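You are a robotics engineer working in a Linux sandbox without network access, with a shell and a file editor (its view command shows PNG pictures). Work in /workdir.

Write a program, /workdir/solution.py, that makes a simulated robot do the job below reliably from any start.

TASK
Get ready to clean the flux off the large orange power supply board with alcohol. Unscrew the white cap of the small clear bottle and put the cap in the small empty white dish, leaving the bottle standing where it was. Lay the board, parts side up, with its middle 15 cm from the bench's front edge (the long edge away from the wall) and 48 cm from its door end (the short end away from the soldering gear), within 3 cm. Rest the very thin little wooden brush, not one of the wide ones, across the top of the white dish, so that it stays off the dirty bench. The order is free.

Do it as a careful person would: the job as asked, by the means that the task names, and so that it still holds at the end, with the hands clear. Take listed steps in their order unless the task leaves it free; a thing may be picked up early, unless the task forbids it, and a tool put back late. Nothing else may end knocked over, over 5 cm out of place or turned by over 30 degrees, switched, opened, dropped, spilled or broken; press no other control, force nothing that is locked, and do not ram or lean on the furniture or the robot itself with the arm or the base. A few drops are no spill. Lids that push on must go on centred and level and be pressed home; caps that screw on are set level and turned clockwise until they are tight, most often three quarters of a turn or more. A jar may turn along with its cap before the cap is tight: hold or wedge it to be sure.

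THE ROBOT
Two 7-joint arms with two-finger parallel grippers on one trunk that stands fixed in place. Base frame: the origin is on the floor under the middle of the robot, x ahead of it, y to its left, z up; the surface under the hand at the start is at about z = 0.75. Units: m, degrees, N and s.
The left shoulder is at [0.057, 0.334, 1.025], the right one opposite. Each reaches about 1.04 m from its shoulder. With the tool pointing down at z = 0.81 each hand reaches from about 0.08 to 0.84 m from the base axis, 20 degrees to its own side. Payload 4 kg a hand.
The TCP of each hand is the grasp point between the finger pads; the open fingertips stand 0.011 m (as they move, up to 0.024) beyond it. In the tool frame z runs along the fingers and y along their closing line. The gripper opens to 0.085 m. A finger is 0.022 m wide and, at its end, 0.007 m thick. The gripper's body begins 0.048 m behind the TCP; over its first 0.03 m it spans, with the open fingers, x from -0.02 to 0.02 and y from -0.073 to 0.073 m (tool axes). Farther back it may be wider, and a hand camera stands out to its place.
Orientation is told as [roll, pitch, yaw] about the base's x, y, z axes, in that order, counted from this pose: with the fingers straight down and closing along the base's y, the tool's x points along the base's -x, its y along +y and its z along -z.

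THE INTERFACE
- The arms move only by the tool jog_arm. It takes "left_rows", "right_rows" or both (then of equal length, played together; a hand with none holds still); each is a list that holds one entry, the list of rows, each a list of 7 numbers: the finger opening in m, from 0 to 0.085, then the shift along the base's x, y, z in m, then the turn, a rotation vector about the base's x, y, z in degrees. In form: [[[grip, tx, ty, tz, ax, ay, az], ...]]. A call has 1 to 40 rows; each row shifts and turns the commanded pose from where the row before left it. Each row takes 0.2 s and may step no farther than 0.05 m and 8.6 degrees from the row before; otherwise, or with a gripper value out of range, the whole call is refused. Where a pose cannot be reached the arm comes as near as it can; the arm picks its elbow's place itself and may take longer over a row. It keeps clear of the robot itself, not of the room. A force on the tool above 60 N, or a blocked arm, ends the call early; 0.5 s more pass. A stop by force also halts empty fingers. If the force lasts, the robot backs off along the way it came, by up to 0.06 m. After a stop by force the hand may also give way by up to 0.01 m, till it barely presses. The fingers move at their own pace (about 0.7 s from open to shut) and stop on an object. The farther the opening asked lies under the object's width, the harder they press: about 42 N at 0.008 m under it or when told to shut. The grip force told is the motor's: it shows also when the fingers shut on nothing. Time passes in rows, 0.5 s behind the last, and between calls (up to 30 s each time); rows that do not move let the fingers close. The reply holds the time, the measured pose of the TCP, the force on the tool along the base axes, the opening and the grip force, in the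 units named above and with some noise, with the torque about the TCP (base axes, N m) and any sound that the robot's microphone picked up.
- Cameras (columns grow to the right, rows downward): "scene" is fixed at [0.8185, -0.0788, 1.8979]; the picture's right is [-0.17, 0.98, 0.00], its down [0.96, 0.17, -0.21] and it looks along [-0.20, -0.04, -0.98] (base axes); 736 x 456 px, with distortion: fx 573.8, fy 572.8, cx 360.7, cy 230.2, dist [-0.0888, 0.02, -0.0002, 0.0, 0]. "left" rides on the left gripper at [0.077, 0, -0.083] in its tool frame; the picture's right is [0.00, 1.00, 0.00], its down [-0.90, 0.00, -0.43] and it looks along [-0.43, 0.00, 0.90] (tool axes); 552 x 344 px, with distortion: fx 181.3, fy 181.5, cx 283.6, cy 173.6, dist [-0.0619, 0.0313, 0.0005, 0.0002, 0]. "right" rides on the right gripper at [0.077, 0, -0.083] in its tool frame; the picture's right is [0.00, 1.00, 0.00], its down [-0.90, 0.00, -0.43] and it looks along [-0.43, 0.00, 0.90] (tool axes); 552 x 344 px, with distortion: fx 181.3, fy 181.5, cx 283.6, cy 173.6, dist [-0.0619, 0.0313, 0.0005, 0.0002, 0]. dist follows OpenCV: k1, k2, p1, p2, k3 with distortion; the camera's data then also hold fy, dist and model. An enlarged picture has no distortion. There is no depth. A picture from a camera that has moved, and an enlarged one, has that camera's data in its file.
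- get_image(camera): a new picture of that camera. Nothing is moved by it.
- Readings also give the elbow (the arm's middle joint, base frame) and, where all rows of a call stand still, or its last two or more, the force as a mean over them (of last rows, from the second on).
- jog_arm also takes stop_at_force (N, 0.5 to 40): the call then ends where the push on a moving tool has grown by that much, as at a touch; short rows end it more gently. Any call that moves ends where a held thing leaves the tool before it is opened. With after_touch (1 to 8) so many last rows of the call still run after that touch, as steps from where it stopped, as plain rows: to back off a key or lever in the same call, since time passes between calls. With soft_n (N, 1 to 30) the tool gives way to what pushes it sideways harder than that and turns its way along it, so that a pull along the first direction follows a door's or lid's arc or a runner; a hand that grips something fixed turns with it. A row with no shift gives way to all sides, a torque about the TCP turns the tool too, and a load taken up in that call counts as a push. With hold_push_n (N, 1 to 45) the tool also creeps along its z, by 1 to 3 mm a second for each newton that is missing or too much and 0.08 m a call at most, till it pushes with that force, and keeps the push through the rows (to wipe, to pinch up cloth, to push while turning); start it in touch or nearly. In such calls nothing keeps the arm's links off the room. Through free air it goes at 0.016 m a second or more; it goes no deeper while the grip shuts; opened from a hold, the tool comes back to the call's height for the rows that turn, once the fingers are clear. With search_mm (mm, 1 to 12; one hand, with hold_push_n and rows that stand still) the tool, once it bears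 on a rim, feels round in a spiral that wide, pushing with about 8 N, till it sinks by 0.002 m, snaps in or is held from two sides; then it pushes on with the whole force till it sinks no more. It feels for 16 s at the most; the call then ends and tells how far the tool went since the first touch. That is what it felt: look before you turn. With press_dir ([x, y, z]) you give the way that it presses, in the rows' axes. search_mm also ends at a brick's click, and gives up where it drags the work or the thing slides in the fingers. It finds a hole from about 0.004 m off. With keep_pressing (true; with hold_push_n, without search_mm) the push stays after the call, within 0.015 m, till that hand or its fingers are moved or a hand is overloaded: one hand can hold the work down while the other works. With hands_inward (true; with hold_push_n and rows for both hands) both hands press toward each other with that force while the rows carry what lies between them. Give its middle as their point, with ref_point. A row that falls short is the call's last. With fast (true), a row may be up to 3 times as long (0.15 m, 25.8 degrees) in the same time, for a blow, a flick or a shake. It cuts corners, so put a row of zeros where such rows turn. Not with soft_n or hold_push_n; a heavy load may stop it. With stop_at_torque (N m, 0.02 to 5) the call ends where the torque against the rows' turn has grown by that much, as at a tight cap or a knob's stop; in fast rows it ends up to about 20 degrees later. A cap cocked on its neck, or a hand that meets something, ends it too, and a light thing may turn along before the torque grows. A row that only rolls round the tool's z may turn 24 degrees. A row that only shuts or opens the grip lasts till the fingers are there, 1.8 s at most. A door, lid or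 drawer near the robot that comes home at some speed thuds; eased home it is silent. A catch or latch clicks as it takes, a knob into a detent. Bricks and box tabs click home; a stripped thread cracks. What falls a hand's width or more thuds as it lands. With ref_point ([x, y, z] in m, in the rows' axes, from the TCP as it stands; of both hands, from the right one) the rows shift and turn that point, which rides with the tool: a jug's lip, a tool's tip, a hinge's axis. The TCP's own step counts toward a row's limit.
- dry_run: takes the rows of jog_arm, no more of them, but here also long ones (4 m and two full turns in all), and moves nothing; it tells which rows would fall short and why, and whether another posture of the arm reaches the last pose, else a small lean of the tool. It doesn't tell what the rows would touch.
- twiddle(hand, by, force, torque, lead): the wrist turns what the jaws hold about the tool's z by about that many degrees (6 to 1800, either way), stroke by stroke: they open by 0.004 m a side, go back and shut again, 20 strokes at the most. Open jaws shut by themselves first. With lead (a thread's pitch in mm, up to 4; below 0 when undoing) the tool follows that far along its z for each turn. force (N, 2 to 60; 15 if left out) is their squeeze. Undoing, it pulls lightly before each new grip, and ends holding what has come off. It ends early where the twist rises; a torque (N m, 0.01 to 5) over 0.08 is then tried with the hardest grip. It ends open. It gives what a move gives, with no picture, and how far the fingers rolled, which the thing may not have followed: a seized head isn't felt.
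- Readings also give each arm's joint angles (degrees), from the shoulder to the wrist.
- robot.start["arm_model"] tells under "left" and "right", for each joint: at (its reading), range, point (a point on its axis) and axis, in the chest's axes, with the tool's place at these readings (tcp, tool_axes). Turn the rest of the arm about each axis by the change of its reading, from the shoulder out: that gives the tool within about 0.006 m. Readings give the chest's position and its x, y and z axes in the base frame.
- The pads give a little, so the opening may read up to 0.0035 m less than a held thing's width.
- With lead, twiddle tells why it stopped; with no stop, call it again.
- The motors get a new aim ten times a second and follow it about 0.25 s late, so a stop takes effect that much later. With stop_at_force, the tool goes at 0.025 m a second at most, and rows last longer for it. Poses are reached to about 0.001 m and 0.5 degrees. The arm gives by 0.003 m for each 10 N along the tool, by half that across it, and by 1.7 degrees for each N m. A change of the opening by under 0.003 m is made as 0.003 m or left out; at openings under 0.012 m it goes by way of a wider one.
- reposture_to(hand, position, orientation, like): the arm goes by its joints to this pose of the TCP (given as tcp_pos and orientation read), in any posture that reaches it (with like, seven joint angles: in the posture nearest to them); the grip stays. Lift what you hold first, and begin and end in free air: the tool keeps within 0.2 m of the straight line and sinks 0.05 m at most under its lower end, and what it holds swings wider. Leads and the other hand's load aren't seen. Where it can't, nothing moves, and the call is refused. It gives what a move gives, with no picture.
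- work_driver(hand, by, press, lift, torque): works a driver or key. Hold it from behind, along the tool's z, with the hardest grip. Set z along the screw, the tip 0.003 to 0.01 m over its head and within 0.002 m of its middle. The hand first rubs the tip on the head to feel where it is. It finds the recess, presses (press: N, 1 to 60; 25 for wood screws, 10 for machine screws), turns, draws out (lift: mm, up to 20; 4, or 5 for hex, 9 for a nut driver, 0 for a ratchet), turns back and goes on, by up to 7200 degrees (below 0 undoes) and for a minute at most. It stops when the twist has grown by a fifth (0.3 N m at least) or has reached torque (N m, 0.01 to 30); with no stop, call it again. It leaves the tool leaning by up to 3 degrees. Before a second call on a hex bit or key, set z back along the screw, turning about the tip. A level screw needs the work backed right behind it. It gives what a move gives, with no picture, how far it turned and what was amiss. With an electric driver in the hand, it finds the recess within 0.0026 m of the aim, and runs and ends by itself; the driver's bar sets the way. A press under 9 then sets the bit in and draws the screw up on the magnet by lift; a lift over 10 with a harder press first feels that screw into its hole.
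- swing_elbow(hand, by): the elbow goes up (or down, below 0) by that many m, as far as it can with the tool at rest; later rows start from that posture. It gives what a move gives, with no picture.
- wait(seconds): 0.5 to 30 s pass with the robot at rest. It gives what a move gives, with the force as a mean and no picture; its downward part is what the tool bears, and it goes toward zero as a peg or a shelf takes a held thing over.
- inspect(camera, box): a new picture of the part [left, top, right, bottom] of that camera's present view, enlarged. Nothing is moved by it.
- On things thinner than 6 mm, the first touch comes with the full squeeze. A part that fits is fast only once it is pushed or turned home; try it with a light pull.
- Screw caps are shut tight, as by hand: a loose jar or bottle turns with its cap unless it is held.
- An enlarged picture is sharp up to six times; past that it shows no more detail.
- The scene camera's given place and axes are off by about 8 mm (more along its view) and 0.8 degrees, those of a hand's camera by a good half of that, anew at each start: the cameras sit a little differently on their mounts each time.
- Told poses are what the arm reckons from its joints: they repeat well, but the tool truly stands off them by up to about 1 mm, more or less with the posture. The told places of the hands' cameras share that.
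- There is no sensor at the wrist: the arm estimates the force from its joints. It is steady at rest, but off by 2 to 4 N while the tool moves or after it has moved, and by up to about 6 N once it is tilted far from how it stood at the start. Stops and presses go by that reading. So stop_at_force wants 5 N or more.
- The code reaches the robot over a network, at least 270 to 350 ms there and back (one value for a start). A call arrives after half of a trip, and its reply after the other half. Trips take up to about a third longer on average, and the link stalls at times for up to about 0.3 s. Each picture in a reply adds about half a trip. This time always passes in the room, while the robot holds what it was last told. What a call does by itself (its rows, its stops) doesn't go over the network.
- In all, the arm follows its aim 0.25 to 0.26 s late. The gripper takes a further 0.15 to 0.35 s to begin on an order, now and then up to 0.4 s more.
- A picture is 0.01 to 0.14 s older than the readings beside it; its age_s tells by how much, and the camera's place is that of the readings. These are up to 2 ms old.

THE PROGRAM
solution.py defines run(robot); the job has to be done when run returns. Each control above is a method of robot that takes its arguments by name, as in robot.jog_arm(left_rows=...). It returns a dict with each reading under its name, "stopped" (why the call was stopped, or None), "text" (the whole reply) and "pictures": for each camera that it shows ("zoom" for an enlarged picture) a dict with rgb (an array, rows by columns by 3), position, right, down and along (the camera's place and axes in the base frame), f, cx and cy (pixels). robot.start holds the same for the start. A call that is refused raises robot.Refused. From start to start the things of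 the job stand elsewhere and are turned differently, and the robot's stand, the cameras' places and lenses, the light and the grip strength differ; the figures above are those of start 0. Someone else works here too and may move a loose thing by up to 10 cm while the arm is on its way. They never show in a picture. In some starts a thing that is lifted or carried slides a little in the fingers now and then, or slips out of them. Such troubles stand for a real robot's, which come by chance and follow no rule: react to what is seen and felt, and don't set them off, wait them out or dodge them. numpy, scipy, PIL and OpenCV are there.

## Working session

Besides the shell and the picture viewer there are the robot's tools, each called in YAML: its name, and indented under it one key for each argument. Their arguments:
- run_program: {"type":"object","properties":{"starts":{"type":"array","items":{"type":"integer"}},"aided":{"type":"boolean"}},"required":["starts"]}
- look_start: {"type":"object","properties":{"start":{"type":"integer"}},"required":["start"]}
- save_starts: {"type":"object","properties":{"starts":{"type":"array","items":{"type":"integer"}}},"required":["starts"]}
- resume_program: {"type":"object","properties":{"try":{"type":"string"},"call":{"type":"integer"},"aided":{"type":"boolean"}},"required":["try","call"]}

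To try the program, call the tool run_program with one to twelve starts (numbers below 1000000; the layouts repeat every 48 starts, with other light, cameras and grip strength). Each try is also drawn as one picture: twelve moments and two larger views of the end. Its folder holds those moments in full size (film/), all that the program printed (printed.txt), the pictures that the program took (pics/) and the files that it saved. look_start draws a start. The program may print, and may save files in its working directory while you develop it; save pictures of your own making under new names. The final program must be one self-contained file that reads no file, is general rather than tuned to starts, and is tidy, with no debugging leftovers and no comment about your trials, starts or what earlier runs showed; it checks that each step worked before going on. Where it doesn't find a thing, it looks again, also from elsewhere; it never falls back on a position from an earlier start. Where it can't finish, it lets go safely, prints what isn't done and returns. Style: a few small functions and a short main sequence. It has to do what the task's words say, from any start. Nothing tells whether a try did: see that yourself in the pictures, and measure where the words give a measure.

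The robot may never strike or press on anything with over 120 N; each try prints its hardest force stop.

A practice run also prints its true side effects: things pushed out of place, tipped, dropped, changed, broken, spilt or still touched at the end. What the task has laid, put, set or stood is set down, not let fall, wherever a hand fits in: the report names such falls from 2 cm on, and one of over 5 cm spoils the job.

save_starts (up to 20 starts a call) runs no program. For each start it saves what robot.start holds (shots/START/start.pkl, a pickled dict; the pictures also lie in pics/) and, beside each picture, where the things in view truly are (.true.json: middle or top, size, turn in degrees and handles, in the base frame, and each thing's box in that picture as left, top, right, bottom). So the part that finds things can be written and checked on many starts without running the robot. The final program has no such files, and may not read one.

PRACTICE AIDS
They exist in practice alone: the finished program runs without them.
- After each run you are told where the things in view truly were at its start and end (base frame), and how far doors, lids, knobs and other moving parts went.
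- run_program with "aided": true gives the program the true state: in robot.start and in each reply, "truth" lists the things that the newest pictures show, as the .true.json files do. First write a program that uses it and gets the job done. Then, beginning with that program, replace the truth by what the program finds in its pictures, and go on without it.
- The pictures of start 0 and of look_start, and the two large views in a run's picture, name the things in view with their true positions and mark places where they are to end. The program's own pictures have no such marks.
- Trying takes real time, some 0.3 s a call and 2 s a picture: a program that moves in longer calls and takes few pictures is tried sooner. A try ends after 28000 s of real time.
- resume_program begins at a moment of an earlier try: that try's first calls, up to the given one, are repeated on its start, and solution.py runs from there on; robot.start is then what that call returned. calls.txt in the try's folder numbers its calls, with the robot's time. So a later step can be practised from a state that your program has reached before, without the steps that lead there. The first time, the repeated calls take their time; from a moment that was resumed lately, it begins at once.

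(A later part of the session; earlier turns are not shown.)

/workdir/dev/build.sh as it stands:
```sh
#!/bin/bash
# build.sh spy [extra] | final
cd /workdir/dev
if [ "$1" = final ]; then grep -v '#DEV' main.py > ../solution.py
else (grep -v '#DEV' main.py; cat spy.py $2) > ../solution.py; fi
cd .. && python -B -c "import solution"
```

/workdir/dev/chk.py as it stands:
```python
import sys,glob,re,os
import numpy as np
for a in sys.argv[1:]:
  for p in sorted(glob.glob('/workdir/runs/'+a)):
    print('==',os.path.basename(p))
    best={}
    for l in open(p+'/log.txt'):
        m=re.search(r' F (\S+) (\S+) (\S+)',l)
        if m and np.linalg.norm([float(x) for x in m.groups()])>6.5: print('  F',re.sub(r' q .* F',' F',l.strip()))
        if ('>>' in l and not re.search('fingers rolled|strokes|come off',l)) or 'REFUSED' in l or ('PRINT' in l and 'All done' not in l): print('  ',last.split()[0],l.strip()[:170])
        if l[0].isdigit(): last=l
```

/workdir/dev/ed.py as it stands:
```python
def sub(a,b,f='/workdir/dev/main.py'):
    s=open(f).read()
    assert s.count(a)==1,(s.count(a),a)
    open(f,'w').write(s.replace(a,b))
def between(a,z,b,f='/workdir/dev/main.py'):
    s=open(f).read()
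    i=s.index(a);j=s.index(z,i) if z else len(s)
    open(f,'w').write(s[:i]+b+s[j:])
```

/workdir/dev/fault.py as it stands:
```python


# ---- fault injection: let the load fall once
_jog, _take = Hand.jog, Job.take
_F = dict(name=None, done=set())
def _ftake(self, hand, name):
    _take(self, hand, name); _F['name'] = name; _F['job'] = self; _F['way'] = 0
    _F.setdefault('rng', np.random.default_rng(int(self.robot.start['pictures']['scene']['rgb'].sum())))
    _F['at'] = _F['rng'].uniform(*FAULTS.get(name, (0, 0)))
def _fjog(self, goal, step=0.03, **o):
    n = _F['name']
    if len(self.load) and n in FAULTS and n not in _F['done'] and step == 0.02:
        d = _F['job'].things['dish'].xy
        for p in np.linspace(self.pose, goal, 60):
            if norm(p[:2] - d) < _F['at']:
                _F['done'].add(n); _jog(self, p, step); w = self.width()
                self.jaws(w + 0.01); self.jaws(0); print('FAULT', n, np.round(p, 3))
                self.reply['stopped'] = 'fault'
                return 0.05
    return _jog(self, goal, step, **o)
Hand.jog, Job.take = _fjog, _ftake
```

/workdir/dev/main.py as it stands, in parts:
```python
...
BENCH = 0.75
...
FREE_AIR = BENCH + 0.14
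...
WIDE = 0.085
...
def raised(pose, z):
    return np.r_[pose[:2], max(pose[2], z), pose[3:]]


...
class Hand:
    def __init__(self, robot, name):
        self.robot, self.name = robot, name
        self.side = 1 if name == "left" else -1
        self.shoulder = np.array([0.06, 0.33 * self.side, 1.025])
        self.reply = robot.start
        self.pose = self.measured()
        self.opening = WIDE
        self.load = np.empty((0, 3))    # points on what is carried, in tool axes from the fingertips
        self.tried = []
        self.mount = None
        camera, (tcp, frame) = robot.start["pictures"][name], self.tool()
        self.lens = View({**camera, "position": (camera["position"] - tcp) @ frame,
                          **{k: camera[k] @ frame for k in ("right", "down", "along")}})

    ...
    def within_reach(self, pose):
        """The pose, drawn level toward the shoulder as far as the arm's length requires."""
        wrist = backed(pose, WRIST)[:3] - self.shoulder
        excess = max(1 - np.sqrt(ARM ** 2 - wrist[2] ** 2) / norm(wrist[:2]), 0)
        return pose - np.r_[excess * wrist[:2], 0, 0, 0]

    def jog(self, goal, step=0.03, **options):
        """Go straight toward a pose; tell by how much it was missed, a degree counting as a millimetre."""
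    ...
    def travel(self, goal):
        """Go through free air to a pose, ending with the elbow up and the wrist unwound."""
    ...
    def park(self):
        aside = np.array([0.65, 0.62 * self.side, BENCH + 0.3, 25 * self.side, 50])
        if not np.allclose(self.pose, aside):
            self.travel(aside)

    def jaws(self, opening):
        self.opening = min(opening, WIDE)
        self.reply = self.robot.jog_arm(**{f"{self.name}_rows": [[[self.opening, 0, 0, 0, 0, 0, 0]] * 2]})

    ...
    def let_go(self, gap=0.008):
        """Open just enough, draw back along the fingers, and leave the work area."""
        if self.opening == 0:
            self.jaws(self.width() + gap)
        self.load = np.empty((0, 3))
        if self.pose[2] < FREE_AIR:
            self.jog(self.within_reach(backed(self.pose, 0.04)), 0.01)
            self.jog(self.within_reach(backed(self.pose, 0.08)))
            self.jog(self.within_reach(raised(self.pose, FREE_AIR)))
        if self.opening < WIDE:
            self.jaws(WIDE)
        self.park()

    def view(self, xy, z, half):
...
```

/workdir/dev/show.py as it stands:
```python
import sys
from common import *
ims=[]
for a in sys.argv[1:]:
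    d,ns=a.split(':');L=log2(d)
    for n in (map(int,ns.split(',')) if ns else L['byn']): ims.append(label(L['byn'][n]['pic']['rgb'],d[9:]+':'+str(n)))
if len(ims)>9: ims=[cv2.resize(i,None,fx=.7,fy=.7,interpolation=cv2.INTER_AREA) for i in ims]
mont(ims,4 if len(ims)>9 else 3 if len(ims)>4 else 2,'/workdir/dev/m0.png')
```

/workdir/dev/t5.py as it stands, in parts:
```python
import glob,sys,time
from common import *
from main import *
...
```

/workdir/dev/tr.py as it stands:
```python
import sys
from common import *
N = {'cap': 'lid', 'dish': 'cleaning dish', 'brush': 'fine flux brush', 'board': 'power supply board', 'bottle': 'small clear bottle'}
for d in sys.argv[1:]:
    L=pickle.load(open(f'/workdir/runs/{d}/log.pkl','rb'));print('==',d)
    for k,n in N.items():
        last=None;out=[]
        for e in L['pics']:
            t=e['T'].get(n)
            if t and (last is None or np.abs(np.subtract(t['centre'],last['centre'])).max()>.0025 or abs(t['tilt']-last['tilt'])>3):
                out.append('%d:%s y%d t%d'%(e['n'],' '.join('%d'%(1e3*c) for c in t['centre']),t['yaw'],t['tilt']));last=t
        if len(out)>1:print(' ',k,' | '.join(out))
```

run_program:
  starts: [5,11,16,15,17,23,54,100]
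  aided: true

```text
start 5: the program ran to its end; ended at 367 s after 130 calls; force stops 0; side effects: none; picture: runs/011_start5/film.png
truly, at the start (base frame, m): small clear bottle middle [0.7, 0.05, 0.78], turned -90.0 degrees; cleaning dish middle [0.777, 0.203, 0.76], turned 1.0 degrees; power supply board middle [0.916, -0.105, 0.762], turned 90.0 degrees; workbench front top [0.67, -0.17, 0.75], turned -90.0 degrees; fine flux brush middle [0.611, 0.123, 0.753], turned 149.0 degrees; lid middle [0.7, 0.05, 0.808], turned -90.0 degrees
truly, at the end (base frame, m): small clear bottle middle [0.701, 0.05, 0.78], turned -90.0 degrees; cleaning dish middle [0.777, 0.203, 0.76], turned 1.0 degrees; power supply board middle [0.702, -0.128, 0.761], turned 90.0 degrees; workbench front top [0.67, -0.17, 0.75], turned -90.0 degrees; fine flux brush middle [0.773, 0.203, 0.773], turned -178.0 degrees; soldering iron middle [0.917, -0.655, 0.789], turned 0.0 degrees; solder reel middle [0.886, -0.728, 0.761], turned 0.0 degrees; iron stand middle [0.929, -0.655, 0.779], turned -90.0 degrees
truly, parts that move: narrow ribbon cable turns from -12 (shut) to 80 (open) degrees: 2 at the start, 2 to 2 on the way, 2 at the end; wide ribbon cable turns from -12 (shut) to 80 (open) degrees: -0 at the start, -0 to -0 on the way, -0 at the end; volume shaft turns from 0 (shut) to 270 (open) degrees: 0 at the start, 0 to 0 on the way, 0 at the end; tweezers leg turns from 0 (shut) to 4 (open) degrees: -0 at the start, -0 to -0 on the way, -0 at the end; meter dial turns from 0 (shut) to 180 (open) degrees: 90 at the start, 90 to 90 on the way, 90 at the end
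All done.

start 11: the program ran to its end; ended at 358 s after 130 calls; force stops 0; side effects: none; picture: runs/011_start11/film.png
truly, at the start (base frame, m): small clear bottle middle [0.65, 0.05, 0.78], turned -90.0 degrees; cleaning dish middle [0.638, 0.174, 0.76], turned -177.0 degrees; power supply board middle [0.864, -0.039, 0.762], turned 90.0 degrees; workbench front top [0.62, -0.17, 0.75], turned -90.0 degrees; fine flux brush middle [0.745, 0.073, 0.753], turned -45.0 degrees; lid middle [0.65, 0.05, 0.808], turned -90.0 degrees
truly, at the end (base frame, m): small clear bottle middle [0.651, 0.049, 0.78], turned -90.0 degrees; cleaning dish middle [0.638, 0.174, 0.76], turned -177.0 degrees; power supply board middle [0.652, -0.126, 0.761], turned 90.0 degrees; workbench front top [0.62, -0.17, 0.75], turned -90.0 degrees; fine flux brush middle [0.645, 0.173, 0.773], turned 2.0 degrees; soldering iron middle [0.867, -0.655, 0.789], turned 0.0 degrees; solder reel middle [0.836, -0.728, 0.761], turned 0.0 degrees; iron stand middle [0.879, -0.655, 0.779], turned -90.0 degrees; iron cord middle [0.84, -0.822, 0.755]; brass wool tip cleaner middle [0.94, -0.728, 0.763], turned -90.0 degrees
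truly, parts that move: narrow ribbon cable turns from -12 (shut) to 80 (open) degrees: 2 at the start, 2 to 2 on the way, 2 at the end; wide ribbon cable turns from -12 (shut) to 80 (open) degrees: -0 at the start, -0 to -0 on the way, -0 at the end; volume shaft turns from 0 (shut) to 270 (open) degrees: 0 at the start, 0 to 0 on the way, 0 at the end; tweezers leg turns from 0 (shut) to 4 (open) degrees: -0 at the start, -0 to -0 on the way, -0 at the end
All done.

start 16: the program ran to its end; ended at 359 s after 130 calls; force stops 0; side effects: none; picture: runs/011_start16/film.png
truly, at the start (base frame, m): small clear bottle middle [0.65, 0.0, 0.78], turned -90.0 degrees; cleaning dish middle [0.704, 0.146, 0.76], turned 176.0 degrees; power supply board middle [0.876, -0.097, 0.762], turned 90.0 degrees; workbench front top [0.62, -0.22, 0.75], turned -90.0 degrees; fine flux brush middle [0.575, 0.122, 0.753], turned 78.0 degrees; lid middle [0.65, 0.0, 0.808], turned -90.0 degrees
truly, at the end (base frame, m): small clear bottle middle [0.649, 0.001, 0.78], turned -90.0 degrees; cleaning dish middle [0.704, 0.146, 0.76], turned 176.0 degrees; power supply board middle [0.651, -0.176, 0.761], turned 90.0 degrees; workbench front top [0.62, -0.22, 0.75], turned -90.0 degrees; fine flux brush middle [0.699, 0.148, 0.773], turned 176.0 degrees; soldering iron middle [0.867, -0.705, 0.789], turned 0.0 degrees; solder reel middle [0.836, -0.778, 0.761], turned 0.0 degrees; iron stand middle [0.879, -0.705, 0.779], turned -90.0 degrees; player top cover middle [0.937, -0.47, 0.765], turned -95.0 degrees; large cross screwdriver middle [0.874, -0.424, 0.795], turned -178.0 degrees
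truly, parts that move: narrow ribbon cable turns from -12 (shut) to 80 (open) degrees: 2 at the start, 2 to 2 on the way, 2 at the end; volume shaft turns from 0 (shut) to 270 (open) degrees: 0 at the start, 0 to 0 on the way, 0 at the end; wide ribbon cable turns from -12 (shut) to 80 (open) degrees: -0 at the start, -0 to -0 on the way, -0 at the end; tweezers leg turns from 0 (shut) to 4 (open) degrees: -0 at the start, -0 to -0 on the way, -0 at the end
All done.

start 15: the program ran to its end; ended at 414 s after 149 calls; force stops 0; side effects: none; picture: runs/011_start15/film.png
truly, at the start (base frame, m): small clear bottle middle [0.6, 0.0, 0.78], turned -90.0 degrees; cleaning dish middle [0.647, 0.213, 0.76], turned 23.0 degrees; power supply board middle [0.809, -0.146, 0.761], turned 90.0 degrees; workbench front top [0.57, -0.22, 0.75], turned -90.0 degrees; fine flux brush middle [0.513, 0.182, 0.753], turned 149.0 degrees; lid middle [0.6, 0.0, 0.808], turned -90.0 degrees
truly, at the end (base frame, m): small clear bottle middle [0.601, 0.0, 0.78], turned -90.0 degrees; cleaning dish middle [0.647, 0.213, 0.76], turned 23.0 degrees; power supply board middle [0.603, -0.176, 0.761], turned 90.0 degrees; workbench front top [0.57, -0.22, 0.75], turned -90.0 degrees; fine flux brush middle [0.644, 0.211, 0.773], turned -157.0 degrees; soldering iron middle [0.817, -0.705, 0.789], turned 0.0 degrees; iron stand middle [0.829, -0.705, 0.779], turned -90.0 degrees; solder reel middle [0.786, -0.778, 0.761], turned 0.0 degrees; player top cover middle [0.887, -0.47, 0.765], turned -95.0 degrees; large cross screwdriver middle [0.824, -0.424, 0.795], turned -178.0 degrees; white vape middle [0.934, -0.502, 0.791], turned -76.0 degrees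; brass wool tip cleaner middle [0.89, -0.778, 0.763], turned -90.0 degrees; iron cord middle [0.79, -0.872, 0.755]; player front panel middle [0.872, -0.378, 0.789], turned -5.0 degrees
truly, parts that move: narrow ribbon cable turns from -12 (shut) to 80 (open) degrees: 2 at the start, 2 to 2 on the way, 2 at the end; wide ribbon cable turns from -12 (shut) to 80 (open) degrees: -0 at the start, -0 to -0 on the way, -0 at the end; volume shaft turns from 0 (shut) to 270 (open) degrees: 0 at the start, 0 to 0 on the way, 0 at the end; tweezers leg turns from 0 (shut) to 4 (open) degrees: -0 at the start, -0 to -0 on the way, -0 at the end; meter dial turns from 0 (shut) to 180 (open) degrees: 90 at the start, 90 to 90 on the way, 90 at the end
While resting the brush across the dish: the brush is not where the survey showed it
All done.

start 17: the program ran to its end; ended at 371 s after 130 calls; force stops 0; side effects: none; picture: runs/011_start17/film.png
truly, at the start (base frame, m): small clear bottle middle [0.65, 0.0, 0.78], turned -90.0 degrees; cleaning dish middle [0.882, 0.014, 0.76], turned -42.0 degrees; power supply board middle [0.858, -0.134, 0.761], turned 90.0 degrees; workbench front top [0.62, -0.22, 0.75], turned -90.0 degrees; fine flux brush middle [0.582, 0.164, 0.753], turned 156.0 degrees; lid middle [0.65, 0.0, 0.808], turned -90.0 degrees
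truly, at the end (base frame, m): small clear bottle middle [0.65, 0.0, 0.78], turned -90.0 degrees; cleaning dish middle [0.882, 0.014, 0.76], turned -42.0 degrees; power supply board middle [0.651, -0.178, 0.761], turned 90.0 degrees; workbench front top [0.62, -0.22, 0.75], turned -90.0 degrees; fine flux brush middle [0.877, 0.016, 0.773], turned 138.0 degrees; soldering iron middle [0.867, -0.705, 0.789], turned 0.0 degrees; solder reel middle [0.836, -0.778, 0.761], turned 0.0 degrees; iron stand middle [0.879, -0.705, 0.779], turned -90.0 degrees; player top cover middle [0.937, -0.47, 0.765], turned -95.0 degrees; large cross screwdriver middle [0.874, -0.424, 0.795], turned -178.0 degrees
truly, parts that move: narrow ribbon cable turns from -12 (shut) to 80 (open) degrees: 2 at the start, 2 to 2 on the way, 2 at the end; wide ribbon cable turns from -12 (shut) to 80 (open) degrees: -0 at the start, -0 to -0 on the way, -0 at the end; volume shaft turns from 0 (shut) to 270 (open) degrees: 0 at the start, 0 to 0 on the way, 0 at the end; tweezers leg turns from 0 (shut) to 4 (open) degrees: -0 at the start, -0 to -0 on the way, -0 at the end
All done.

start 23: the program ran to its end; ended at 361 s after 131 calls; force stops 0; side effects: none; picture: runs/011_start23/film.png
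truly, at the start (base frame, m): small clear bottle middle [0.7, 0.1, 0.78], turned -90.0 degrees; cleaning dish middle [0.944, 0.164, 0.76], turned 128.0 degrees; power supply board middle [0.96, 0.025, 0.762], turned 90.0 degrees; workbench front top [0.67, -0.12, 0.75], turned -90.0 degrees; fine flux brush middle [0.648, 0.192, 0.753], turned 164.0 degrees; lid middle [0.7, 0.1, 0.808], turned -90.0 degrees
truly, at the end (base frame, m): small clear bottle middle [0.701, 0.099, 0.78], turned -90.0 degrees; cleaning dish middle [0.944, 0.164, 0.76], turned 128.0 degrees; power supply board middle [0.701, -0.078, 0.761], turned 90.0 degrees; workbench front top [0.67, -0.12, 0.75], turned -90.0 degrees; fine flux brush middle [0.938, 0.167, 0.773], turned 139.0 degrees; soldering iron middle [0.917, -0.605, 0.789], turned 0.0 degrees; solder reel middle [0.886, -0.678, 0.761], turned 0.0 degrees; iron stand middle [0.929, -0.605, 0.779], turned -90.0 degrees; iron cord middle [0.89, -0.772, 0.755]; desoldering pump middle [0.67, -0.941, 0.759], turned -90.0 degrees
truly, parts that move: narrow ribbon cable turns from -12 (shut) to 80 (open) degrees: 2 at the start, 2 to 2 on the way, 2 at the end; tweezers leg turns from 0 (shut) to 4 (open) degrees: -0 at the start, -0 to -0 on the way, -0 at the end; wide ribbon cable turns from -12 (shut) to 80 (open) degrees: -0 at the start, -0 to -0 on the way, -0 at the end; meter dial turns from 0 (shut) to 180 (open) degrees: 90 at the start, 90 to 90 on the way, 90 at the end; volume shaft turns from 0 (shut) to 270 (open) degrees: 0 at the start, 0 to 0 on the way, 0 at the end
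All done.

start 54: the program ran to its end; ended at 374 s after 130 calls; force stops 0; side effects: none; picture: runs/011_start54/film.png
truly, at the start (base frame, m): small clear bottle middle [0.6, 0.1, 0.78], turned -90.0 degrees; cleaning dish middle [0.956, 0.087, 0.76], turned -53.0 degrees; power supply board middle [0.784, -0.082, 0.761], turned 90.0 degrees; workbench front top [0.57, -0.12, 0.75], turned -90.0 degrees; fine flux brush middle [0.571, 0.188, 0.753], turned 90.0 degrees; lid middle [0.6, 0.1, 0.808], turned -90.0 degrees; player front panel middle [0.872, -0.278, 0.789], turned -5.0 degrees
truly, at the end (base frame, m): small clear bottle middle [0.6, 0.1, 0.78], turned -91.0 degrees; cleaning dish middle [0.954, 0.085, 0.76], turned -52.0 degrees; power supply board middle [0.6, -0.078, 0.761], turned 90.0 degrees; workbench front top [0.57, -0.12, 0.75], turned -90.0 degrees; fine flux brush middle [0.949, 0.09, 0.773], turned 136.0 degrees; soldering iron middle [0.817, -0.605, 0.789], turned 0.0 degrees; solder reel middle [0.786, -0.678, 0.761], turned 0.0 degrees; iron stand middle [0.829, -0.605, 0.779], turned -90.0 degrees; iron cord middle [0.79, -0.772, 0.755]; brass wool tip cleaner middle [0.89, -0.678, 0.763], turned -90.0 degrees; desoldering pump middle [0.57, -0.941, 0.759], turned -90.0 degrees
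truly, parts that move: narrow ribbon cable turns from -12 (shut) to 80 (open) degrees: 2 at the start, 2 to 2 on the way, 2 at the end; tweezers leg turns from 0 (shut) to 4 (open) degrees: -0 at the start, -0 to -0 on the way, -0 at the end; wide ribbon cable turns from -12 (shut) to 80 (open) degrees: -0 at the start, -0 to -0 on the way, -0 at the end; volume shaft turns from 0 (shut) to 270 (open) degrees: 0 at the start, 0 to 0 on the way, 0 at the end; meter dial turns from 0 (shut) to 180 (open) degrees: 90 at the start, 90 to 90 on the way, 90 at the end; front ribbon cable turns from -12 (shut) to 80 (open) degrees: -0 at the start, -0 to -0 on the way, -0 at the end
All done.

start 100: the program ran to its end; ended at 364 s after 130 calls; force stops 0; side effects: none; picture: runs/011_start100/film.png
truly, at the start (base frame, m): small clear bottle middle [0.7, 0.0, 0.78], turned -90.0 degrees; cleaning dish middle [0.945, -0.036, 0.76], turned -139.0 degrees; power supply board middle [0.894, -0.171, 0.761], turned 90.0 degrees; workbench front top [0.67, -0.22, 0.75], turned -90.0 degrees; fine flux brush middle [0.794, 0.189, 0.753], turned 95.0 degrees; lid middle [0.7, 0.0, 0.808], turned -90.0 degrees
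truly, at the end (base frame, m): small clear bottle middle [0.702, -0.001, 0.78], turned -90.0 degrees; cleaning dish middle [0.943, -0.038, 0.76], turned -138.0 degrees; power supply board middle [0.704, -0.179, 0.761], turned 90.0 degrees; workbench front top [0.67, -0.22, 0.75], turned -90.0 degrees; fine flux brush middle [0.936, -0.033, 0.773], turned 138.0 degrees; soldering iron middle [0.917, -0.705, 0.789], turned 0.0 degrees; solder reel middle [0.886, -0.778, 0.761], turned 0.0 degrees; iron stand middle [0.929, -0.705, 0.779], turned -90.0 degrees
truly, parts that move: narrow ribbon cable turns from -12 (shut) to 80 (open) degrees: 2 at the start, 2 to 2 on the way, 2 at the end; volume shaft turns from 0 (shut) to 270 (open) degrees: 0 at the start, 0 to 0 on the way, 0 at the end; wide ribbon cable turns from -12 (shut) to 80 (open) degrees: -0 at the start, -0 to -0 on the way, -0 at the end; tweezers leg turns from 0 (shut) to 4 (open) degrees: -0 at the start, -0 to -0 on the way, -0 at the end
All done.
```

```bash
cd /workdir/dev && python - <<'E'
from ed import *
sub("    for k,n in N.items():","    for k,n in [(k,n) for k,n in {**N,**{x:x for e in L['pics'] for x,t in e['T'].items() if x not in N.values() and 'tilt' in t}}.items() if k not in os.environ.get('SKIP','').split()]:",'tr.py')
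sub("for d in sys.argv[1:]:","import glob\nfor d in [os.path.basename(p) for a in sys.argv[1:] for p in sorted(glob.glob('../runs/'+a))]:",'tr.py')
sub("'fingers rolled|strokes|come off'","'fingers rolled|strokes|come off|row 1[0-9].*force on'",'chk.py')
E
python chk.py '011*' | cut -c1-130 | grep -v ==; SKIP="board brush" python tr.py '011*'; python show.py 011_start54:68,73 011_start100:73 011_start23:73 2>&1 | tail -1;  grep "find.*reach 0.27" ../runs/011_start{54,100,23}/log.txt | grep "find dish" | cut -c18-100
```

```text
  F 33 repo r t103 [0.6575, -0.0755, 0.89] h60.1 l70.6 r0.0 F -0 7 1 g0.0852/0
  F 35 jog_ r t106 [0.6858, -0.0254, 0.7854] h60.1 l71.1 r-0.3 F -3 6 1 g0.0504/0 n4
  F 37 jog_ r t110 [0.7059, 0.0069, 0.7725] h60.0 l71.0 r-0.3 F -3 7 -2 g0.0504/0 n14 sf
  F 38 jog_ r t112 [0.7061, 0.0066, 0.7729] h60.0 l71.0 r-0.3 F -2 7 -2 g0.0288/32 n2
  F 49 jog_ r t156 [0.687, -0.026, 0.7874] h60.0 l71.0 r-0.3 F -3 6 1 g0.0488/0 n5
  F 50 jog_ r t158 [0.6487, -0.0915, 0.8132] h60.1 l71.0 r-0.3 F -2 8 1 g0.0488/0 n3
  F 51 jog_ r t159 [0.6489, -0.0916, 0.892] h60.0 l70.9 r-0.3 F -3 6 0 g0.0488/0 n3
  F 53 repo r t166 [0.65, -0.6199, 1.0501] h-24.8 l49.9 r0.2 F -3 6 -0 g0.0852/0
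  F 102 repo r t294 [0.6501, -0.6204, 1.0507] h-25.0 l50.0 r0.0 F -2 6 2 g0.0852/0
   113 >> stopped in row 8 (right hand): the force on the tool changed by as much as was asked; the commanded pose now lies on the
  F 114 jog_ r t329 [0.693, -0.1685, 0.7687] h0.0 l25.0 r0.0 F -2 3 6 g0.0308/32 n2 sf
   52 53 reposture_to right REFUSED it found no way there; nothing moved {'hand': 'right', 'position': [0.6333374709436428, -0.612
   87 >> stopped in row 6 (left hand): the force on the tool changed by as much as was asked; the commanded pose now lies on the r
   77 PRINT While resting the brush across the dish: the brush is not where the survey showed it
   133 >> stopped in row 8 (right hand): the force on the tool changed by as much as was asked; the commanded pose now lies on the
   114 >> stopped in row 8 (right hand): the force on the tool changed by as much as was asked; the commanded pose now lies on the
   52 53 reposture_to right REFUSED it found no way there; nothing moved {'hand': 'right', 'position': [0.6333374709436428, -0.612
== 011_start100
  cap 4:700 0 808 y-90 t0 | 41:697 2 808 y-90 t0 | 56:916 -19 795 y50 t50 | 73:955 -46 759 y51 t0
  bottle 4:700 0 780 y-90 t0 | 41:697 2 780 y-90 t0 | 56:702 -1 780 y-90 t0
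  switcher chip 19:891 -194 756 y90 t0 | 127:701 -202 756 y90 t0
  blown fuse 19:898 -223 756 y90 t0 | 127:708 -231 756 y90 t0
== 011_start11
  cap 4:650 50 808 y-90 t0 | 57:598 172 793 y87 t1 | 67:641 173 759 y87 t0
  blown fuse 4:868 -91 757 y90 t1 | 127:655 -178 756 y90 t0
  switcher chip 19:861 -62 756 y90 t1 | 127:648 -149 756 y90 t0
== 011_start15
  cap 4:600 0 808 y-90 t0 | 56:610 197 791 y108 t0 | 66:648 213 759 y107 t0
  blown fuse 19:813 -198 756 y90 t0 | 146:607 -228 756 y90 t0
  switcher chip 21:806 -169 756 y90 t0 | 146:600 -199 756 y90 t0
== 011_start16
  cap 4:650 0 808 y-90 t0 | 56:663 151 791 y82 t0 | 66:704 147 759 y81 t0
  blown fuse 4:880 -149 757 y90 t1 | 127:655 -228 756 y90 t0
  steel tweezers 19:953 -142 751 y-173 t6 | 129:953 -142 751 y-172 t2
  switcher chip 23:873 -120 757 y90 t1 | 127:648 -198 756 y90 t0
== 011_start17
  cap 4:650 0 808 y-90 t0 | 56:854 37 796 y43 t35 | 68:890 5 759 y40 t0
  blown fuse 19:862 -186 756 y90 t0 | 127:655 -230 756 y90 t0
  switcher chip 21:855 -157 756 y90 t0 | 127:648 -200 756 y90 t0
== 011_start23
  cap 4:700 100 808 y-90 t0 | 57:914 188 799 y44 t45 | 69:948 160 759 y38 t0
  switcher chip 8:957 2 756 y90 t0 | 125:697 -101 756 y90 t0
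  blown fuse 8:964 -27 757 y90 t0 | 128:704 -130 756 y90 t0
== 011_start5
  cap 4:700 50 808 y-90 t0 | 56:736 202 791 y86 t5 | 66:777 202 759 y85 t0
  blown fuse 10:919 -157 757 y90 t1 | 127:706 -180 756 y90 t0
  switcher chip 23:913 -128 756 y90 t1 | 127:699 -151 756 y90 t0
== 011_start54
  cap 4:600 100 808 y-90 t0 | 56:927 108 797 y40 t50 | 84:964 75 759 y36 t0
  switcher chip 6:781 -105 756 y90 t0 | 127:597 -101 756 y90 t0
  blown fuse 6:788 -134 756 y90 t0 | 127:604 -130 756 y90 t0
KeyError: 73
54/log.txt:   find dish pic 16 foot 0.750 reach 0.27 [0.9531 0.0859] yaw 38 score 0
54/log.txt:   find dish pic 29 foot 0.750 reach 0.27 [ 0.7622 -0.0479] yaw 2 score 
54/log.txt:   find dish pic 31 foot 0.750 reach 0.27 [0.9537 0.0853] yaw 39 score 0
54/log.txt:   find dish pic 68 foot 0.750 reach 0.27 [0.9517 0.0843] yaw 40 score 0
54/log.txt:   find dish pic 73 foot 0.750 reach 0.27 [0.9506 0.0841] yaw 37 score 0
54/log.txt:   find dish pic 96 foot 0.750 reach 0.27 [0.9517 0.0842] yaw 39 score 0
54/log.txt:   find dish pic 101 foot 0.750 reach 0.27 [0.9507 0.0839] yaw 37 score 
54/log.txt:   find dish pic 122 foot 0.750 reach 0.27 [ 0.5851 -0.031 ] yaw 2 score
54/log.txt:   find dish pic 124 foot 0.750 reach 0.27 [0.9513 0.0846] yaw 39 score 
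54/log.txt:   find dish pic 127 foot 0.750 reach 0.27 [ 0.5972 -0.114 ] yaw 0 score
54/log.txt:   find dish pic 129 foot 0.750 reach 0.27 [0.9511 0.084 ] yaw 37 score 
100/log.txt:   find dish pic 16 foot 0.750 reach 0.27 [ 0.9374 -0.0299] yaw 42 scor
100/log.txt:   find dish pic 31 foot 0.750 reach 0.27 [ 0.943  -0.0369] yaw 40 scor
100/log.txt:   find dish pic 68 foot 0.750 reach 0.27 [ 0.9347 -0.0303] yaw 44 scor
100/log.txt:   find dish pic 73 foot 0.750 reach 0.27 [ 0.942  -0.0382] yaw 42 scor
100/log.txt:   find dish pic 96 foot 0.750 reach 0.27 [0.9927 0.2283] yaw 0 score 0
100/log.txt:   find dish pic 101 foot 0.750 reach 0.27 [ 0.9415 -0.0383] yaw 42 sco
100/log.txt:   find dish pic 124 foot 0.750 reach 0.27 [0.9925 0.2288] yaw 1 score 
100/log.txt:   find dish pic 127 foot 0.750 reach 0.27 [ 0.6967 -0.2116] yaw -1 sco
100/log.txt:   find dish pic 129 foot 0.750 reach 0.27 [ 0.9418 -0.0382] yaw 42 sco
23/log.txt:   find dish pic 16 foot 0.750 reach 0.27 [0.9408 0.164 ] yaw 37 score 0
23/log.txt:   find dish pic 31 foot 0.750 reach 0.27 [0.9425 0.1631] yaw 39 score 0
23/log.txt:   find dish pic 69 foot 0.750 reach 0.27 [0.9404 0.1629] yaw 37 score 0
23/log.txt:   find dish pic 74 foot 0.750 reach 0.27 [0.9424 0.1629] yaw 39 score 0
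23/log.txt:   find dish pic 97 foot 0.750 reach 0.27 [0.9401 0.163 ] yaw 39 score 0
23/log.txt:   find dish pic 102 foot 0.750 reach 0.27 [0.9417 0.1629] yaw 37 score 
23/log.txt:   find dish pic 125 foot 0.750 reach 0.27 [0.9403 0.1635] yaw 39 score 
23/log.txt:   find dish pic 128 foot 0.750 reach 0.27 [ 0.6932 -0.1133] yaw 0 score
23/log.txt:   find dish pic 130 foot 0.750 reach 0.27 [0.9423 0.1629] yaw 37 score 
```

```bash
cd /workdir/dev && grep -E "^(33|35|37|4[7-9]|5[0-4]|6[0-9]|7[01]) .* r " ../runs/011_start15/log.txt | cut -c1-140; echo; grep -E "^(49|5[0-4]|6[0-9]|7[01]) .* r " ../runs/011_start54/log.txt | cut -c1-140; grep -hE "^(50) .* r " ../runs/01[01]*/log.txt | cut -c1-140
```

```text
33 repo r t105 [0.5569, -0.0739, 0.8895] h59.7 l70.8 r-0.1 q -36 61 -48 126 54 -32 21 F 1 -0 -1 g0.0853/0  
35 jog_ r t107 [0.5864, -0.0256, 0.7853] h60.0 l71.1 r0.0 q -24 75 -40 116 51 -39 30 F 1 -1 -1 g0.0504/0 n4 
37 jog_ r t112 [0.6057, 0.0081, 0.7729] h60.0 l70.9 r0.0 q -19 77 -40 111 48 -38 30 F 0 1 -1 g0.0504/0 n14 sf
47 jog_ r t154 [0.6061, 0.0081, 0.7732] h59.9 l70.9 r0.0 q -19 77 -40 111 48 -38 30 F 0 -0 -0 g0.0288/26 n1 
48 jog_ r t155 [0.6061, 0.0082, 0.7732] h59.9 l70.9 r0.0 q -19 77 -40 111 48 -38 30 F 0 -0 -0 g0.0487/0 n2 
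49 jog_ r t157 [0.587, -0.0248, 0.7868] h59.9 l70.9 r0.0 q -24 75 -40 116 51 -39 30 F 1 0 -1 g0.0487/0 n5 
50 jog_ r t159 [0.5486, -0.0896, 0.813] h59.9 l70.9 r0.0 q -35 71 -40 124 59 -38 28 F 0 1 -0 g0.0487/0 n3 
51 jog_ r t160 [0.5485, -0.0902, 0.8916] h59.8 l70.8 r0.0 q -39 60 -48 127 58 -32 18 F 0 2 -0 g0.0487/0 n3 
52 jog_ r t162 [0.5486, -0.0901, 0.8912] h59.9 l70.9 r0.0 q -39 60 -48 127 58 -32 19 F 0 2 0 g0.0853/0 n2 
53 repo r t168 [0.6501, -0.6199, 1.0505] h-24.9 l50.0 r-0.1 q -17 18 12 102 -32 11 31 F 2 -1 1 g0.0853/0  
70 repo r t210 [0.5397, -0.1001, 1.0455] h0.1 l11.9 r0.2 q 20 23 -13 75 11 72 -34 F 1 -1 -0 g0.0853/0  

49 jog_ r t156 [0.5909, 0.0752, 0.7866] h70.2 l70.9 r0.0 q -20 84 -55 103 54 -19 32 F 3 -1 -1 g0.0481/0 n5 
50 jog_ r t158 [0.5649, 0.0039, 0.8123] h70.1 l70.9 r0.0 q -32 82 -58 112 59 -15 31 F 1 -1 2 g0.0481/0 n3 
51 jog_ r t160 [0.565, 0.0039, 0.8909] h70.2 l70.8 r0.1 q -34 74 -65 114 55 -10 26 F 2 0 -0 g0.0481/0 n3 
52 jog_ r t161 [0.565, 0.0037, 0.8912] h70.1 l70.9 r0.0 q -34 74 -65 114 56 -10 26 F 1 0 0 g0.0853/0 n2 
53 repo r t167 [0.6494, -0.6206, 1.0509] h-25.1 l49.8 r-0.1 q -15 18 15 102 -35 11 34 F -0 -1 0 g0.0853/0  
70 repo r t213 [0.5398, -0.0999, 1.0455] h0.0 l12.1 r0.1 q 21 22 -12 75 11 72 -34 F 0 -0 -0 g0.0853/0  
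50 jog_ r t157 [0.6, -0.089, 0.8136] h59.9 l71.1 r-0.2 q -35 73 -44 115 66 -31 18 F -0 -0 0 g0.0483/0 n3 
50 jog_ r t156 [0.599, -0.0895, 0.8135] h59.9 l71.3 r-0.1 q -35 73 -44 115 66 -31 18 F 1 1 1 g0.0483/0 n3 
50 jog_ r t157 [0.6487, -0.0396, 0.8138] h60.0 l71.1 r0.0 q -29 76 -49 106 62 -24 18 F 1 -0 -1 g0.0484/0 n3 
50 jog_ r t173 [0.6485, -0.038, 0.8146] h59.9 l71.0 r-0.2 q -29 76 -49 106 61 -25 19 F -1 3 2 g0.0484/0 n3 
50 jog_ r t155 [0.6483, -0.0894, 0.8138] h59.9 l70.9 r0.0 q -43 89 -67 106 39 -4 55 F 1 -2 -0 g0.0488/0 n3 
50 jog_ r t156 [0.5966, -0.0921, 0.8136] h59.9 l71.0 r-0.2 q -35 72 -43 116 66 -31 18 F -0 -2 0 g0.0488/0 n3 
50 jog_ r t155 [0.5992, -0.0404, 0.8128] h59.9 l70.8 r-0.1 q -28 73 -44 115 53 -33 27 F 2 1 -1 g0.0484/0 n3 
50 jog_ r t157 [0.6481, -0.0404, 0.8138] h60.0 l70.9 r-0.1 q -29 76 -50 106 61 -24 19 F -1 4 -1 g0.0488/0 n3 
50 jog_ r t158 [0.6487, -0.0915, 0.8132] h60.1 l71.0 r-0.3 q -43 90 -68 105 38 -3 56 F -2 8 1 g0.0488/0 n3 
50 jog_ r t155 [0.5985, -0.0416, 0.8137] h59.9 l71.0 r-0.3 q -29 74 -46 115 52 -31 29 F 1 0 1 g0.0487/0 n3 
50 jog_ r t159 [0.5486, -0.0896, 0.813] h59.9 l70.9 r0.0 q -35 71 -40 124 59 -38 28 F 0 1 -0 g0.0487/0 n3 
50 jog_ r t158 [0.5978, -0.0881, 0.8132] h60.0 l71.0 r-0.3 q -35 73 -44 115 65 -31 19 F -2 2 -1 g0.0484/0 n3 
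50 jog_ r t161 [0.5989, -0.0883, 0.814] h60.0 l71.0 r0.0 q -35 73 -44 115 66 -31 18 F 0 0 -0 g0.0485/0 n3 
50 jog_ r t156 [0.6492, 0.0104, 0.8137] h60.1 l70.9 r0.1 q -18 71 -41 105 55 -32 16 F -0 4 -1 g0.0490/0 n3 
50 jog_ r t160 [0.649, -0.0396, 0.8137] h60.0 l71.2 r0.1 q -29 76 -49 106 62 -25 18 F -1 4 2 g0.0484/0 n3 
50 jog_ r t158 [0.5649, 0.0039, 0.8123] h70.1 l70.9 r0.0 q -32 82 -58 112 59 -15 31 F 1 -1 2 g0.0481/0 n3 
```

```bash
cd /workdir/dev && grep -l REFUSED ../runs/011*/log.txt; grep -h -B1 -A1 REFUSED ../runs/011*/log.txt | cut -c1-140; grep -hE "^(46|71) " ../runs/011_start{11,23}/log.txt | cut -c1-140
```

```text
../runs/011_start11/log.txt
../runs/011_start23/log.txt
52 jog_ r t158 [0.5986, -0.0418, 0.8917] h60.1 l71.0 r-0.2 q -32 65 -53 118 50 -25 23 F 1 2 0 g0.0851/0 n2 
53 reposture_to right REFUSED it found no way there; nothing moved {'hand': 'right', 'position': [0.6333374709436428, -0.6122301350967905, 1
54 jog_ r t164 [0.6511, -0.6209, 1.0527] h-25.0 l50.1 r-0.1 q -32 18 -7 101 5 9 -3 F 3 0 0 g0.0851/0 n21 
--
52 jog_ r t159 [0.6501, 0.0105, 0.8921] h60.0 l70.9 r0.1 q -21 63 -47 107 55 -26 10 F -2 2 -1 g0.0853/0 n2 
53 reposture_to right REFUSED it found no way there; nothing moved {'hand': 'right', 'position': [0.6333374709436428, -0.6122301350967905, 1
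54 jog_ r t165 [0.6498, -0.6198, 1.0516] h-24.9 l49.8 r0.1 q -35 18 -11 101 12 10 -9 F -1 2 -0 g0.0853/0 n22 
46 jog_ l t149 [0.6499, 0.0505, 0.8235] h144.8 l-0.2 r0.0 q 36 58 29 52 -25 74 -157 F 1 -1 -1 g0.0179/24 n3 
71 repo r t206 [0.5398, -0.1, 1.0456] h-0.1 l12.2 r0.1 q 20 22 -13 75 12 72 -35 F 0 -2 -1 g0.0851/0  
46 jog_ l t150 [0.7009, 0.0997, 0.8228] h144.9 l-0.3 r0.1 q 27 63 26 40 -24 79 -155 F 0 -0 -1 g0.0180/30 n3 
71 repo r t209 [0.5401, -0.0999, 1.046] h0.1 l12.1 r-0.1 q 19 23 -15 75 13 72 -35 F 1 1 0 g0.0853/0  
```

```bash
cd /workdir/dev && python - <<'E'
from ed import *
sub('''        aside = np.array([0.65, 0.62 * self.side, BENCH + 0.3, 25 * self.side, 50])
        if not np.allclose(self.pose, aside):
            self.travel(aside)
''','''        if not np.allclose(self.pose, self.aside):
            self.travel(self.aside)
''')
sub('''        self.reply = robot.start
''','''        self.aside = np.array([0.65, 0.62 * self.side, BENCH + 0.3, 25 * self.side, 50])
        self.reply = robot.start
''')
sub('''            self.jog(self.within_reach(raised(self.pose, FREE_AIR)))
        if self.opening < WIDE:
            self.jaws(WIDE)
''','''            self.jog(self.within_reach(raised(self.pose, FREE_AIR)))
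        if self.opening < WIDE:
            self.opening = WIDE
            self.jog(self.within_reach((self.pose + self.aside) / 2))
''')
E
(cat fault.py; echo "FAULTS = {'cap': (0.045, 0.2)}
Job.brush_on_dish = Job.board_in_place = lambda self: True
TRIES = 3") > x.py; ./build.sh spy x.py
```

```text
(no output)
```

run_program:
  starts: [13,14,19,21,24,27]
  aided: true

```text
start 13: the program ran to its end; ended at 291 s after 101 calls; force stops 0; side effects: none; picture: runs/012_start13/film.png
truly, at the start (base frame, m): small clear bottle middle [0.65, 0.0, 0.78], turned -90.0 degrees; cleaning dish middle [0.753, 0.242, 0.76], turned -68.0 degrees; power supply board middle [0.829, -0.183, 0.761], turned 90.0 degrees; workbench front top [0.62, -0.22, 0.75], turned -90.0 degrees; fine flux brush middle [0.729, 0.126, 0.753], turned -13.0 degrees; lid middle [0.65, 0.0, 0.808], turned -90.0 degrees
truly, at the end (base frame, m): small clear bottle middle [0.65, 0.0, 0.78], turned -90.0 degrees; cleaning dish middle [0.753, 0.242, 0.76], turned -68.0 degrees; power supply board middle [0.829, -0.183, 0.761], turned 90.0 degrees; workbench front top [0.62, -0.22, 0.75], turned -90.0 degrees; fine flux brush middle [0.729, 0.126, 0.753], turned -13.0 degrees; soldering iron middle [0.867, -0.705, 0.789], turned 0.0 degrees; solder reel middle [0.836, -0.778, 0.761], turned 0.0 degrees; iron stand middle [0.879, -0.705, 0.779], turned -90.0 degrees; player top cover middle [0.937, -0.47, 0.765], turned -95.0 degrees; large cross screwdriver middle [0.874, -0.424, 0.795], turned -178.0 degrees
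truly, parts that move: narrow ribbon cable turns from -12 (shut) to 80 (open) degrees: 2 at the start, 2 to 2 on the way, 2 at the end; volume shaft turns from 0 (shut) to 270 (open) degrees: 0 at the start, 0 to 0 on the way, 0 at the end; wide ribbon cable turns from -12 (shut) to 80 (open) degrees: -0 at the start, -0 to -0 on the way, -0 at the end; tweezers leg turns from 0 (shut) to 4 (open) degrees: -0 at the start, -0 to -0 on the way, -0 at the end; front ribbon cable turns from -12 (shut) to 80 (open) degrees: -0 at the start, -0 to -0 on the way, -0 at the end
FAULT cap [ 7.0800e-01  2.0000e-01  7.9200e-01  4.0024e+01 -3.4000e-02]
While putting the bottle's cap in the dish: fault
All done.

start 14: the program ran to its end; ended at 338 s after 114 calls; force stops 0; side effects: none; picture: runs/012_start14/film.png
truly, at the start (base frame, m): small clear bottle middle [0.65, 0.05, 0.78], turned -90.0 degrees; cleaning dish middle [0.72, 0.194, 0.76], turned -121.0 degrees; power supply board middle [0.859, 0.008, 0.761], turned 90.0 degrees; workbench front top [0.62, -0.17, 0.75], turned -90.0 degrees; fine flux brush middle [0.705, 0.09, 0.753], turned 69.0 degrees; lid middle [0.65, 0.05, 0.808], turned -90.0 degrees
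truly, at the end (base frame, m): small clear bottle middle [0.648, 0.048, 0.78], turned -80.0 degrees; cleaning dish middle [0.719, 0.193, 0.76], turned -121.0 degrees; power supply board middle [0.859, 0.008, 0.761], turned 90.0 degrees; workbench front top [0.62, -0.17, 0.75], turned -90.0 degrees; fine flux brush middle [0.705, 0.09, 0.753], turned 69.0 degrees; soldering iron middle [0.867, -0.655, 0.789], turned 0.0 degrees; solder reel middle [0.836, -0.728, 0.761], turned 0.0 degrees; iron stand middle [0.879, -0.655, 0.779], turned -90.0 degrees; iron cord middle [0.84, -0.822, 0.755]; brass wool tip cleaner middle [0.94, -0.728, 0.763], turned -90.0 degrees
truly, parts that move: narrow ribbon cable turns from -12 (shut) to 80 (open) degrees: 2 at the start, 2 to 2 on the way, 2 at the end; wide ribbon cable turns from -12 (shut) to 80 (open) degrees: -0 at the start, -0 to -0 on the way, -0 at the end; volume shaft turns from 0 (shut) to 270 (open) degrees: 0 at the start, 0 to 0 on the way, 0 at the end; tweezers leg turns from 0 (shut) to 4 (open) degrees: -0 at the start, -0 to -0 on the way, -0 at the end
FAULT cap [ 6.51000e-01  5.00000e-02  8.23000e-01  1.50099e+02 -5.00000e-01]
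While putting the bottle's cap in the dish: fault
All done.

start 19: the program ran to its end; ended at 286 s after 100 calls; force stops 0; side effects: none; picture: runs/012_start19/film.png
truly, at the start (base frame, m): small clear bottle middle [0.6, 0.05, 0.78], turned -90.0 degrees; cleaning dish middle [0.711, 0.233, 0.76], turned -12.0 degrees; power supply board middle [0.889, 0.002, 0.761], turned 90.0 degrees; workbench front top [0.57, -0.17, 0.75], turned -90.0 degrees; fine flux brush middle [0.591, 0.108, 0.753], turned -22.0 degrees; lid middle [0.6, 0.05, 0.808], turned -90.0 degrees
truly, at the end (base frame, m): small clear bottle middle [0.6, 0.05, 0.78], turned -90.0 degrees; cleaning dish middle [0.711, 0.233, 0.76], turned -12.0 degrees; power supply board middle [0.889, 0.002, 0.761], turned 90.0 degrees; workbench front top [0.57, -0.17, 0.75], turned -90.0 degrees; fine flux brush middle [0.591, 0.108, 0.753], turned -22.0 degrees; soldering iron middle [0.818, -0.655, 0.789], turned 0.0 degrees; solder reel middle [0.786, -0.728, 0.761], turned 0.0 degrees; iron stand middle [0.829, -0.655, 0.779], turned -90.0 degrees; iron cord middle [0.79, -0.822, 0.755]; brass wool tip cleaner middle [0.89, -0.728, 0.763], turned -90.0 degrees; player top cover middle [0.887, -0.42, 0.765], turned -95.0 degrees; white vape middle [0.935, -0.452, 0.791], turned -76.0 degrees; large cross screwdriver middle [0.824, -0.374, 0.795], turned -178.0 degrees
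truly, parts that move: narrow ribbon cable turns from -12 (shut) to 80 (open) degrees: 2 at the start, 2 to 2 on the way, 2 at the end; wide ribbon cable turns from -12 (shut) to 80 (open) degrees: -0 at the start, -0 to -0 on the way, -0 at the end; volume shaft turns from 0 (shut) to 270 (open) degrees: 0 at the start, 0 to 0 on the way, 0 at the end; disc tray slides from 0 (shut) to 90 (open) mm: 0 at the start, 0 to 0 on the way, 0 at the end; tweezers leg turns from 0 (shut) to 4 (open) degrees: -0 at the start, -0 to -0 on the way, -0 at the end; meter dial turns from 0 (shut) to 180 (open) degrees: 90 at the start, 90 to 90 on the way, 90 at the end
FAULT cap [ 6.07000e-01  6.70000e-02  8.23000e-01  1.54701e+02 -2.73000e-01]
While putting the bottle's cap in the dish: fault
All done.

start 21: the program ran to its end; ended at 325 s after 114 calls; force stops 0; side effects: none; picture: runs/012_start21/film.png
truly, at the start (base frame, m): small clear bottle middle [0.65, 0.05, 0.78], turned -90.0 degrees; cleaning dish middle [0.566, 0.053, 0.76], turned 97.0 degrees; power supply board middle [0.887, 0.035, 0.761], turned 90.0 degrees; workbench front top [0.62, -0.17, 0.75], turned -90.0 degrees; fine flux brush middle [0.635, 0.178, 0.753], turned 22.0 degrees; lid middle [0.65, 0.05, 0.808], turned -90.0 degrees
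truly, at the end (base frame, m): small clear bottle middle [0.65, 0.047, 0.78], turned -76.0 degrees; cleaning dish middle [0.566, 0.053, 0.76], turned 97.0 degrees; power supply board middle [0.887, 0.035, 0.761], turned 90.0 degrees; workbench front top [0.62, -0.17, 0.75], turned -90.0 degrees; fine flux brush middle [0.635, 0.178, 0.753], turned 22.0 degrees; soldering iron middle [0.868, -0.655, 0.789], turned 0.0 degrees; solder reel middle [0.836, -0.728, 0.761], turned 0.0 degrees; iron stand middle [0.879, -0.655, 0.779], turned -90.0 degrees; iron cord middle [0.84, -0.822, 0.755]; brass wool tip cleaner middle [0.94, -0.728, 0.763], turned -90.0 degrees
truly, parts that move: narrow ribbon cable turns from -12 (shut) to 80 (open) degrees: 2 at the start, 2 to 2 on the way, 2 at the end; wide ribbon cable turns from -12 (shut) to 80 (open) degrees: -0 at the start, -0 to -0 on the way, -0 at the end; volume shaft turns from 0 (shut) to 270 (open) degrees: 0 at the start, 0 to 0 on the way, 0 at the end; tweezers leg turns from 0 (shut) to 4 (open) degrees: -0 at the start, -0 to -0 on the way, -0 at the end
FAULT cap [ 6.49000e-01  4.90000e-02  8.23000e-01  1.45001e+02 -5.00000e-01]
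While putting the bottle's cap in the dish: fault
All done.

start 24: the program ran to its end; ended at 285 s after 101 calls; force stops 0; side effects: none; picture: runs/012_start24/film.png
truly, at the start (base frame, m): small clear bottle middle [0.65, 0.05, 0.78], turned -90.0 degrees; cleaning dish middle [0.882, -0.011, 0.76], turned -118.0 degrees; power supply board middle [0.838, -0.137, 0.761], turned 90.0 degrees; workbench front top [0.62, -0.17, 0.75], turned -90.0 degrees; fine flux brush middle [0.559, 0.192, 0.753], turned 103.0 degrees; lid middle [0.65, 0.05, 0.808], turned -90.0 degrees
truly, at the end (base frame, m): small clear bottle middle [0.649, 0.05, 0.78], turned -90.0 degrees; cleaning dish middle [0.882, -0.01, 0.76], turned -118.0 degrees; power supply board middle [0.838, -0.137, 0.761], turned 90.0 degrees; workbench front top [0.62, -0.17, 0.75], turned -90.0 degrees; fine flux brush middle [0.559, 0.192, 0.753], turned 103.0 degrees; soldering iron middle [0.867, -0.655, 0.789], turned 0.0 degrees; solder reel middle [0.836, -0.728, 0.761], turned 0.0 degrees; iron stand middle [0.879, -0.655, 0.779], turned -90.0 degrees; iron cord middle [0.84, -0.822, 0.755]; brass wool tip cleaner middle [0.94, -0.728, 0.763], turned -90.0 degrees
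truly, parts that move: narrow ribbon cable turns from -12 (shut) to 80 (open) degrees: 2 at the start, 2 to 2 on the way, 2 at the end; wide ribbon cable turns from -12 (shut) to 80 (open) degrees: -0 at the start, -0 to -0 on the way, -0 at the end; volume shaft turns from 0 (shut) to 270 (open) degrees: 0 at the start, 0 to 0 on the way, 0 at the end; tweezers leg turns from 0 (shut) to 4 (open) degrees: -0 at the start, -0 to -0 on the way, -0 at the end; meter dial turns from 0 (shut) to 180 (open) degrees: 90 at the start, 90 to 90 on the way, 90 at the end; front ribbon cable turns from -12 (shut) to 80 (open) degrees: -0 at the start, -0 to -0 on the way, -0 at the end
FAULT cap [ 0.748  0.073  0.81  21.074 15.312]
While putting the bottle's cap in the dish: fault
All done.

start 27: the program ran to its end; ended at 562 s after 153 calls; force stops 0; side effects: none; picture: runs/012_start27/film.png
truly, at the start (base frame, m): small clear bottle middle [0.65, 0.05, 0.78], turned -90.0 degrees; cleaning dish middle [0.787, -0.093, 0.76], turned -88.0 degrees; power supply board middle [0.928, -0.013, 0.761], turned 90.0 degrees; workbench front top [0.62, -0.17, 0.75], turned -90.0 degrees; fine flux brush middle [0.739, 0.144, 0.753], turned 135.0 degrees; lid middle [0.65, 0.05, 0.808], turned -90.0 degrees
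truly, at the end (base frame, m): small clear bottle middle [0.65, 0.05, 0.78], turned -90.0 degrees; cleaning dish middle [0.787, -0.093, 0.76], turned -88.0 degrees; power supply board middle [0.928, -0.013, 0.761], turned 90.0 degrees; workbench front top [0.62, -0.17, 0.75], turned -90.0 degrees; fine flux brush middle [0.739, 0.144, 0.753], turned 135.0 degrees; soldering iron middle [0.867, -0.655, 0.789], turned 0.0 degrees; solder reel middle [0.836, -0.728, 0.761], turned 0.0 degrees; iron stand middle [0.879, -0.655, 0.779], turned -90.0 degrees; iron cord middle [0.84, -0.822, 0.755]; brass wool tip cleaner middle [0.94, -0.728, 0.763], turned -90.0 degrees
truly, parts that move: narrow ribbon cable turns from -12 (shut) to 80 (open) degrees: 2 at the start, 2 to 2 on the way, 2 at the end; wide ribbon cable turns from -12 (shut) to 80 (open) degrees: -0 at the start, -0 to -0 on the way, -0 at the end; volume shaft turns from 0 (shut) to 270 (open) degrees: 0 at the start, 0 to 0 on the way, 0 at the end; tweezers leg turns from 0 (shut) to 4 (open) degrees: -0 at the start, -0 to -0 on the way, -0 at the end; meter dial turns from 0 (shut) to 180 (open) degrees: 90 at the start, 90 to 90 on the way, 90 at the end
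FAULT cap [ 0.734 -0.088  0.797 13.566 31.42 ]
While putting the bottle's cap in the dish: fault
While putting the bottle's cap in the dish: the cap was not found
While putting the bottle's cap in the dish: the cap was not found
Not done: putting the bottle's cap in the dish
```

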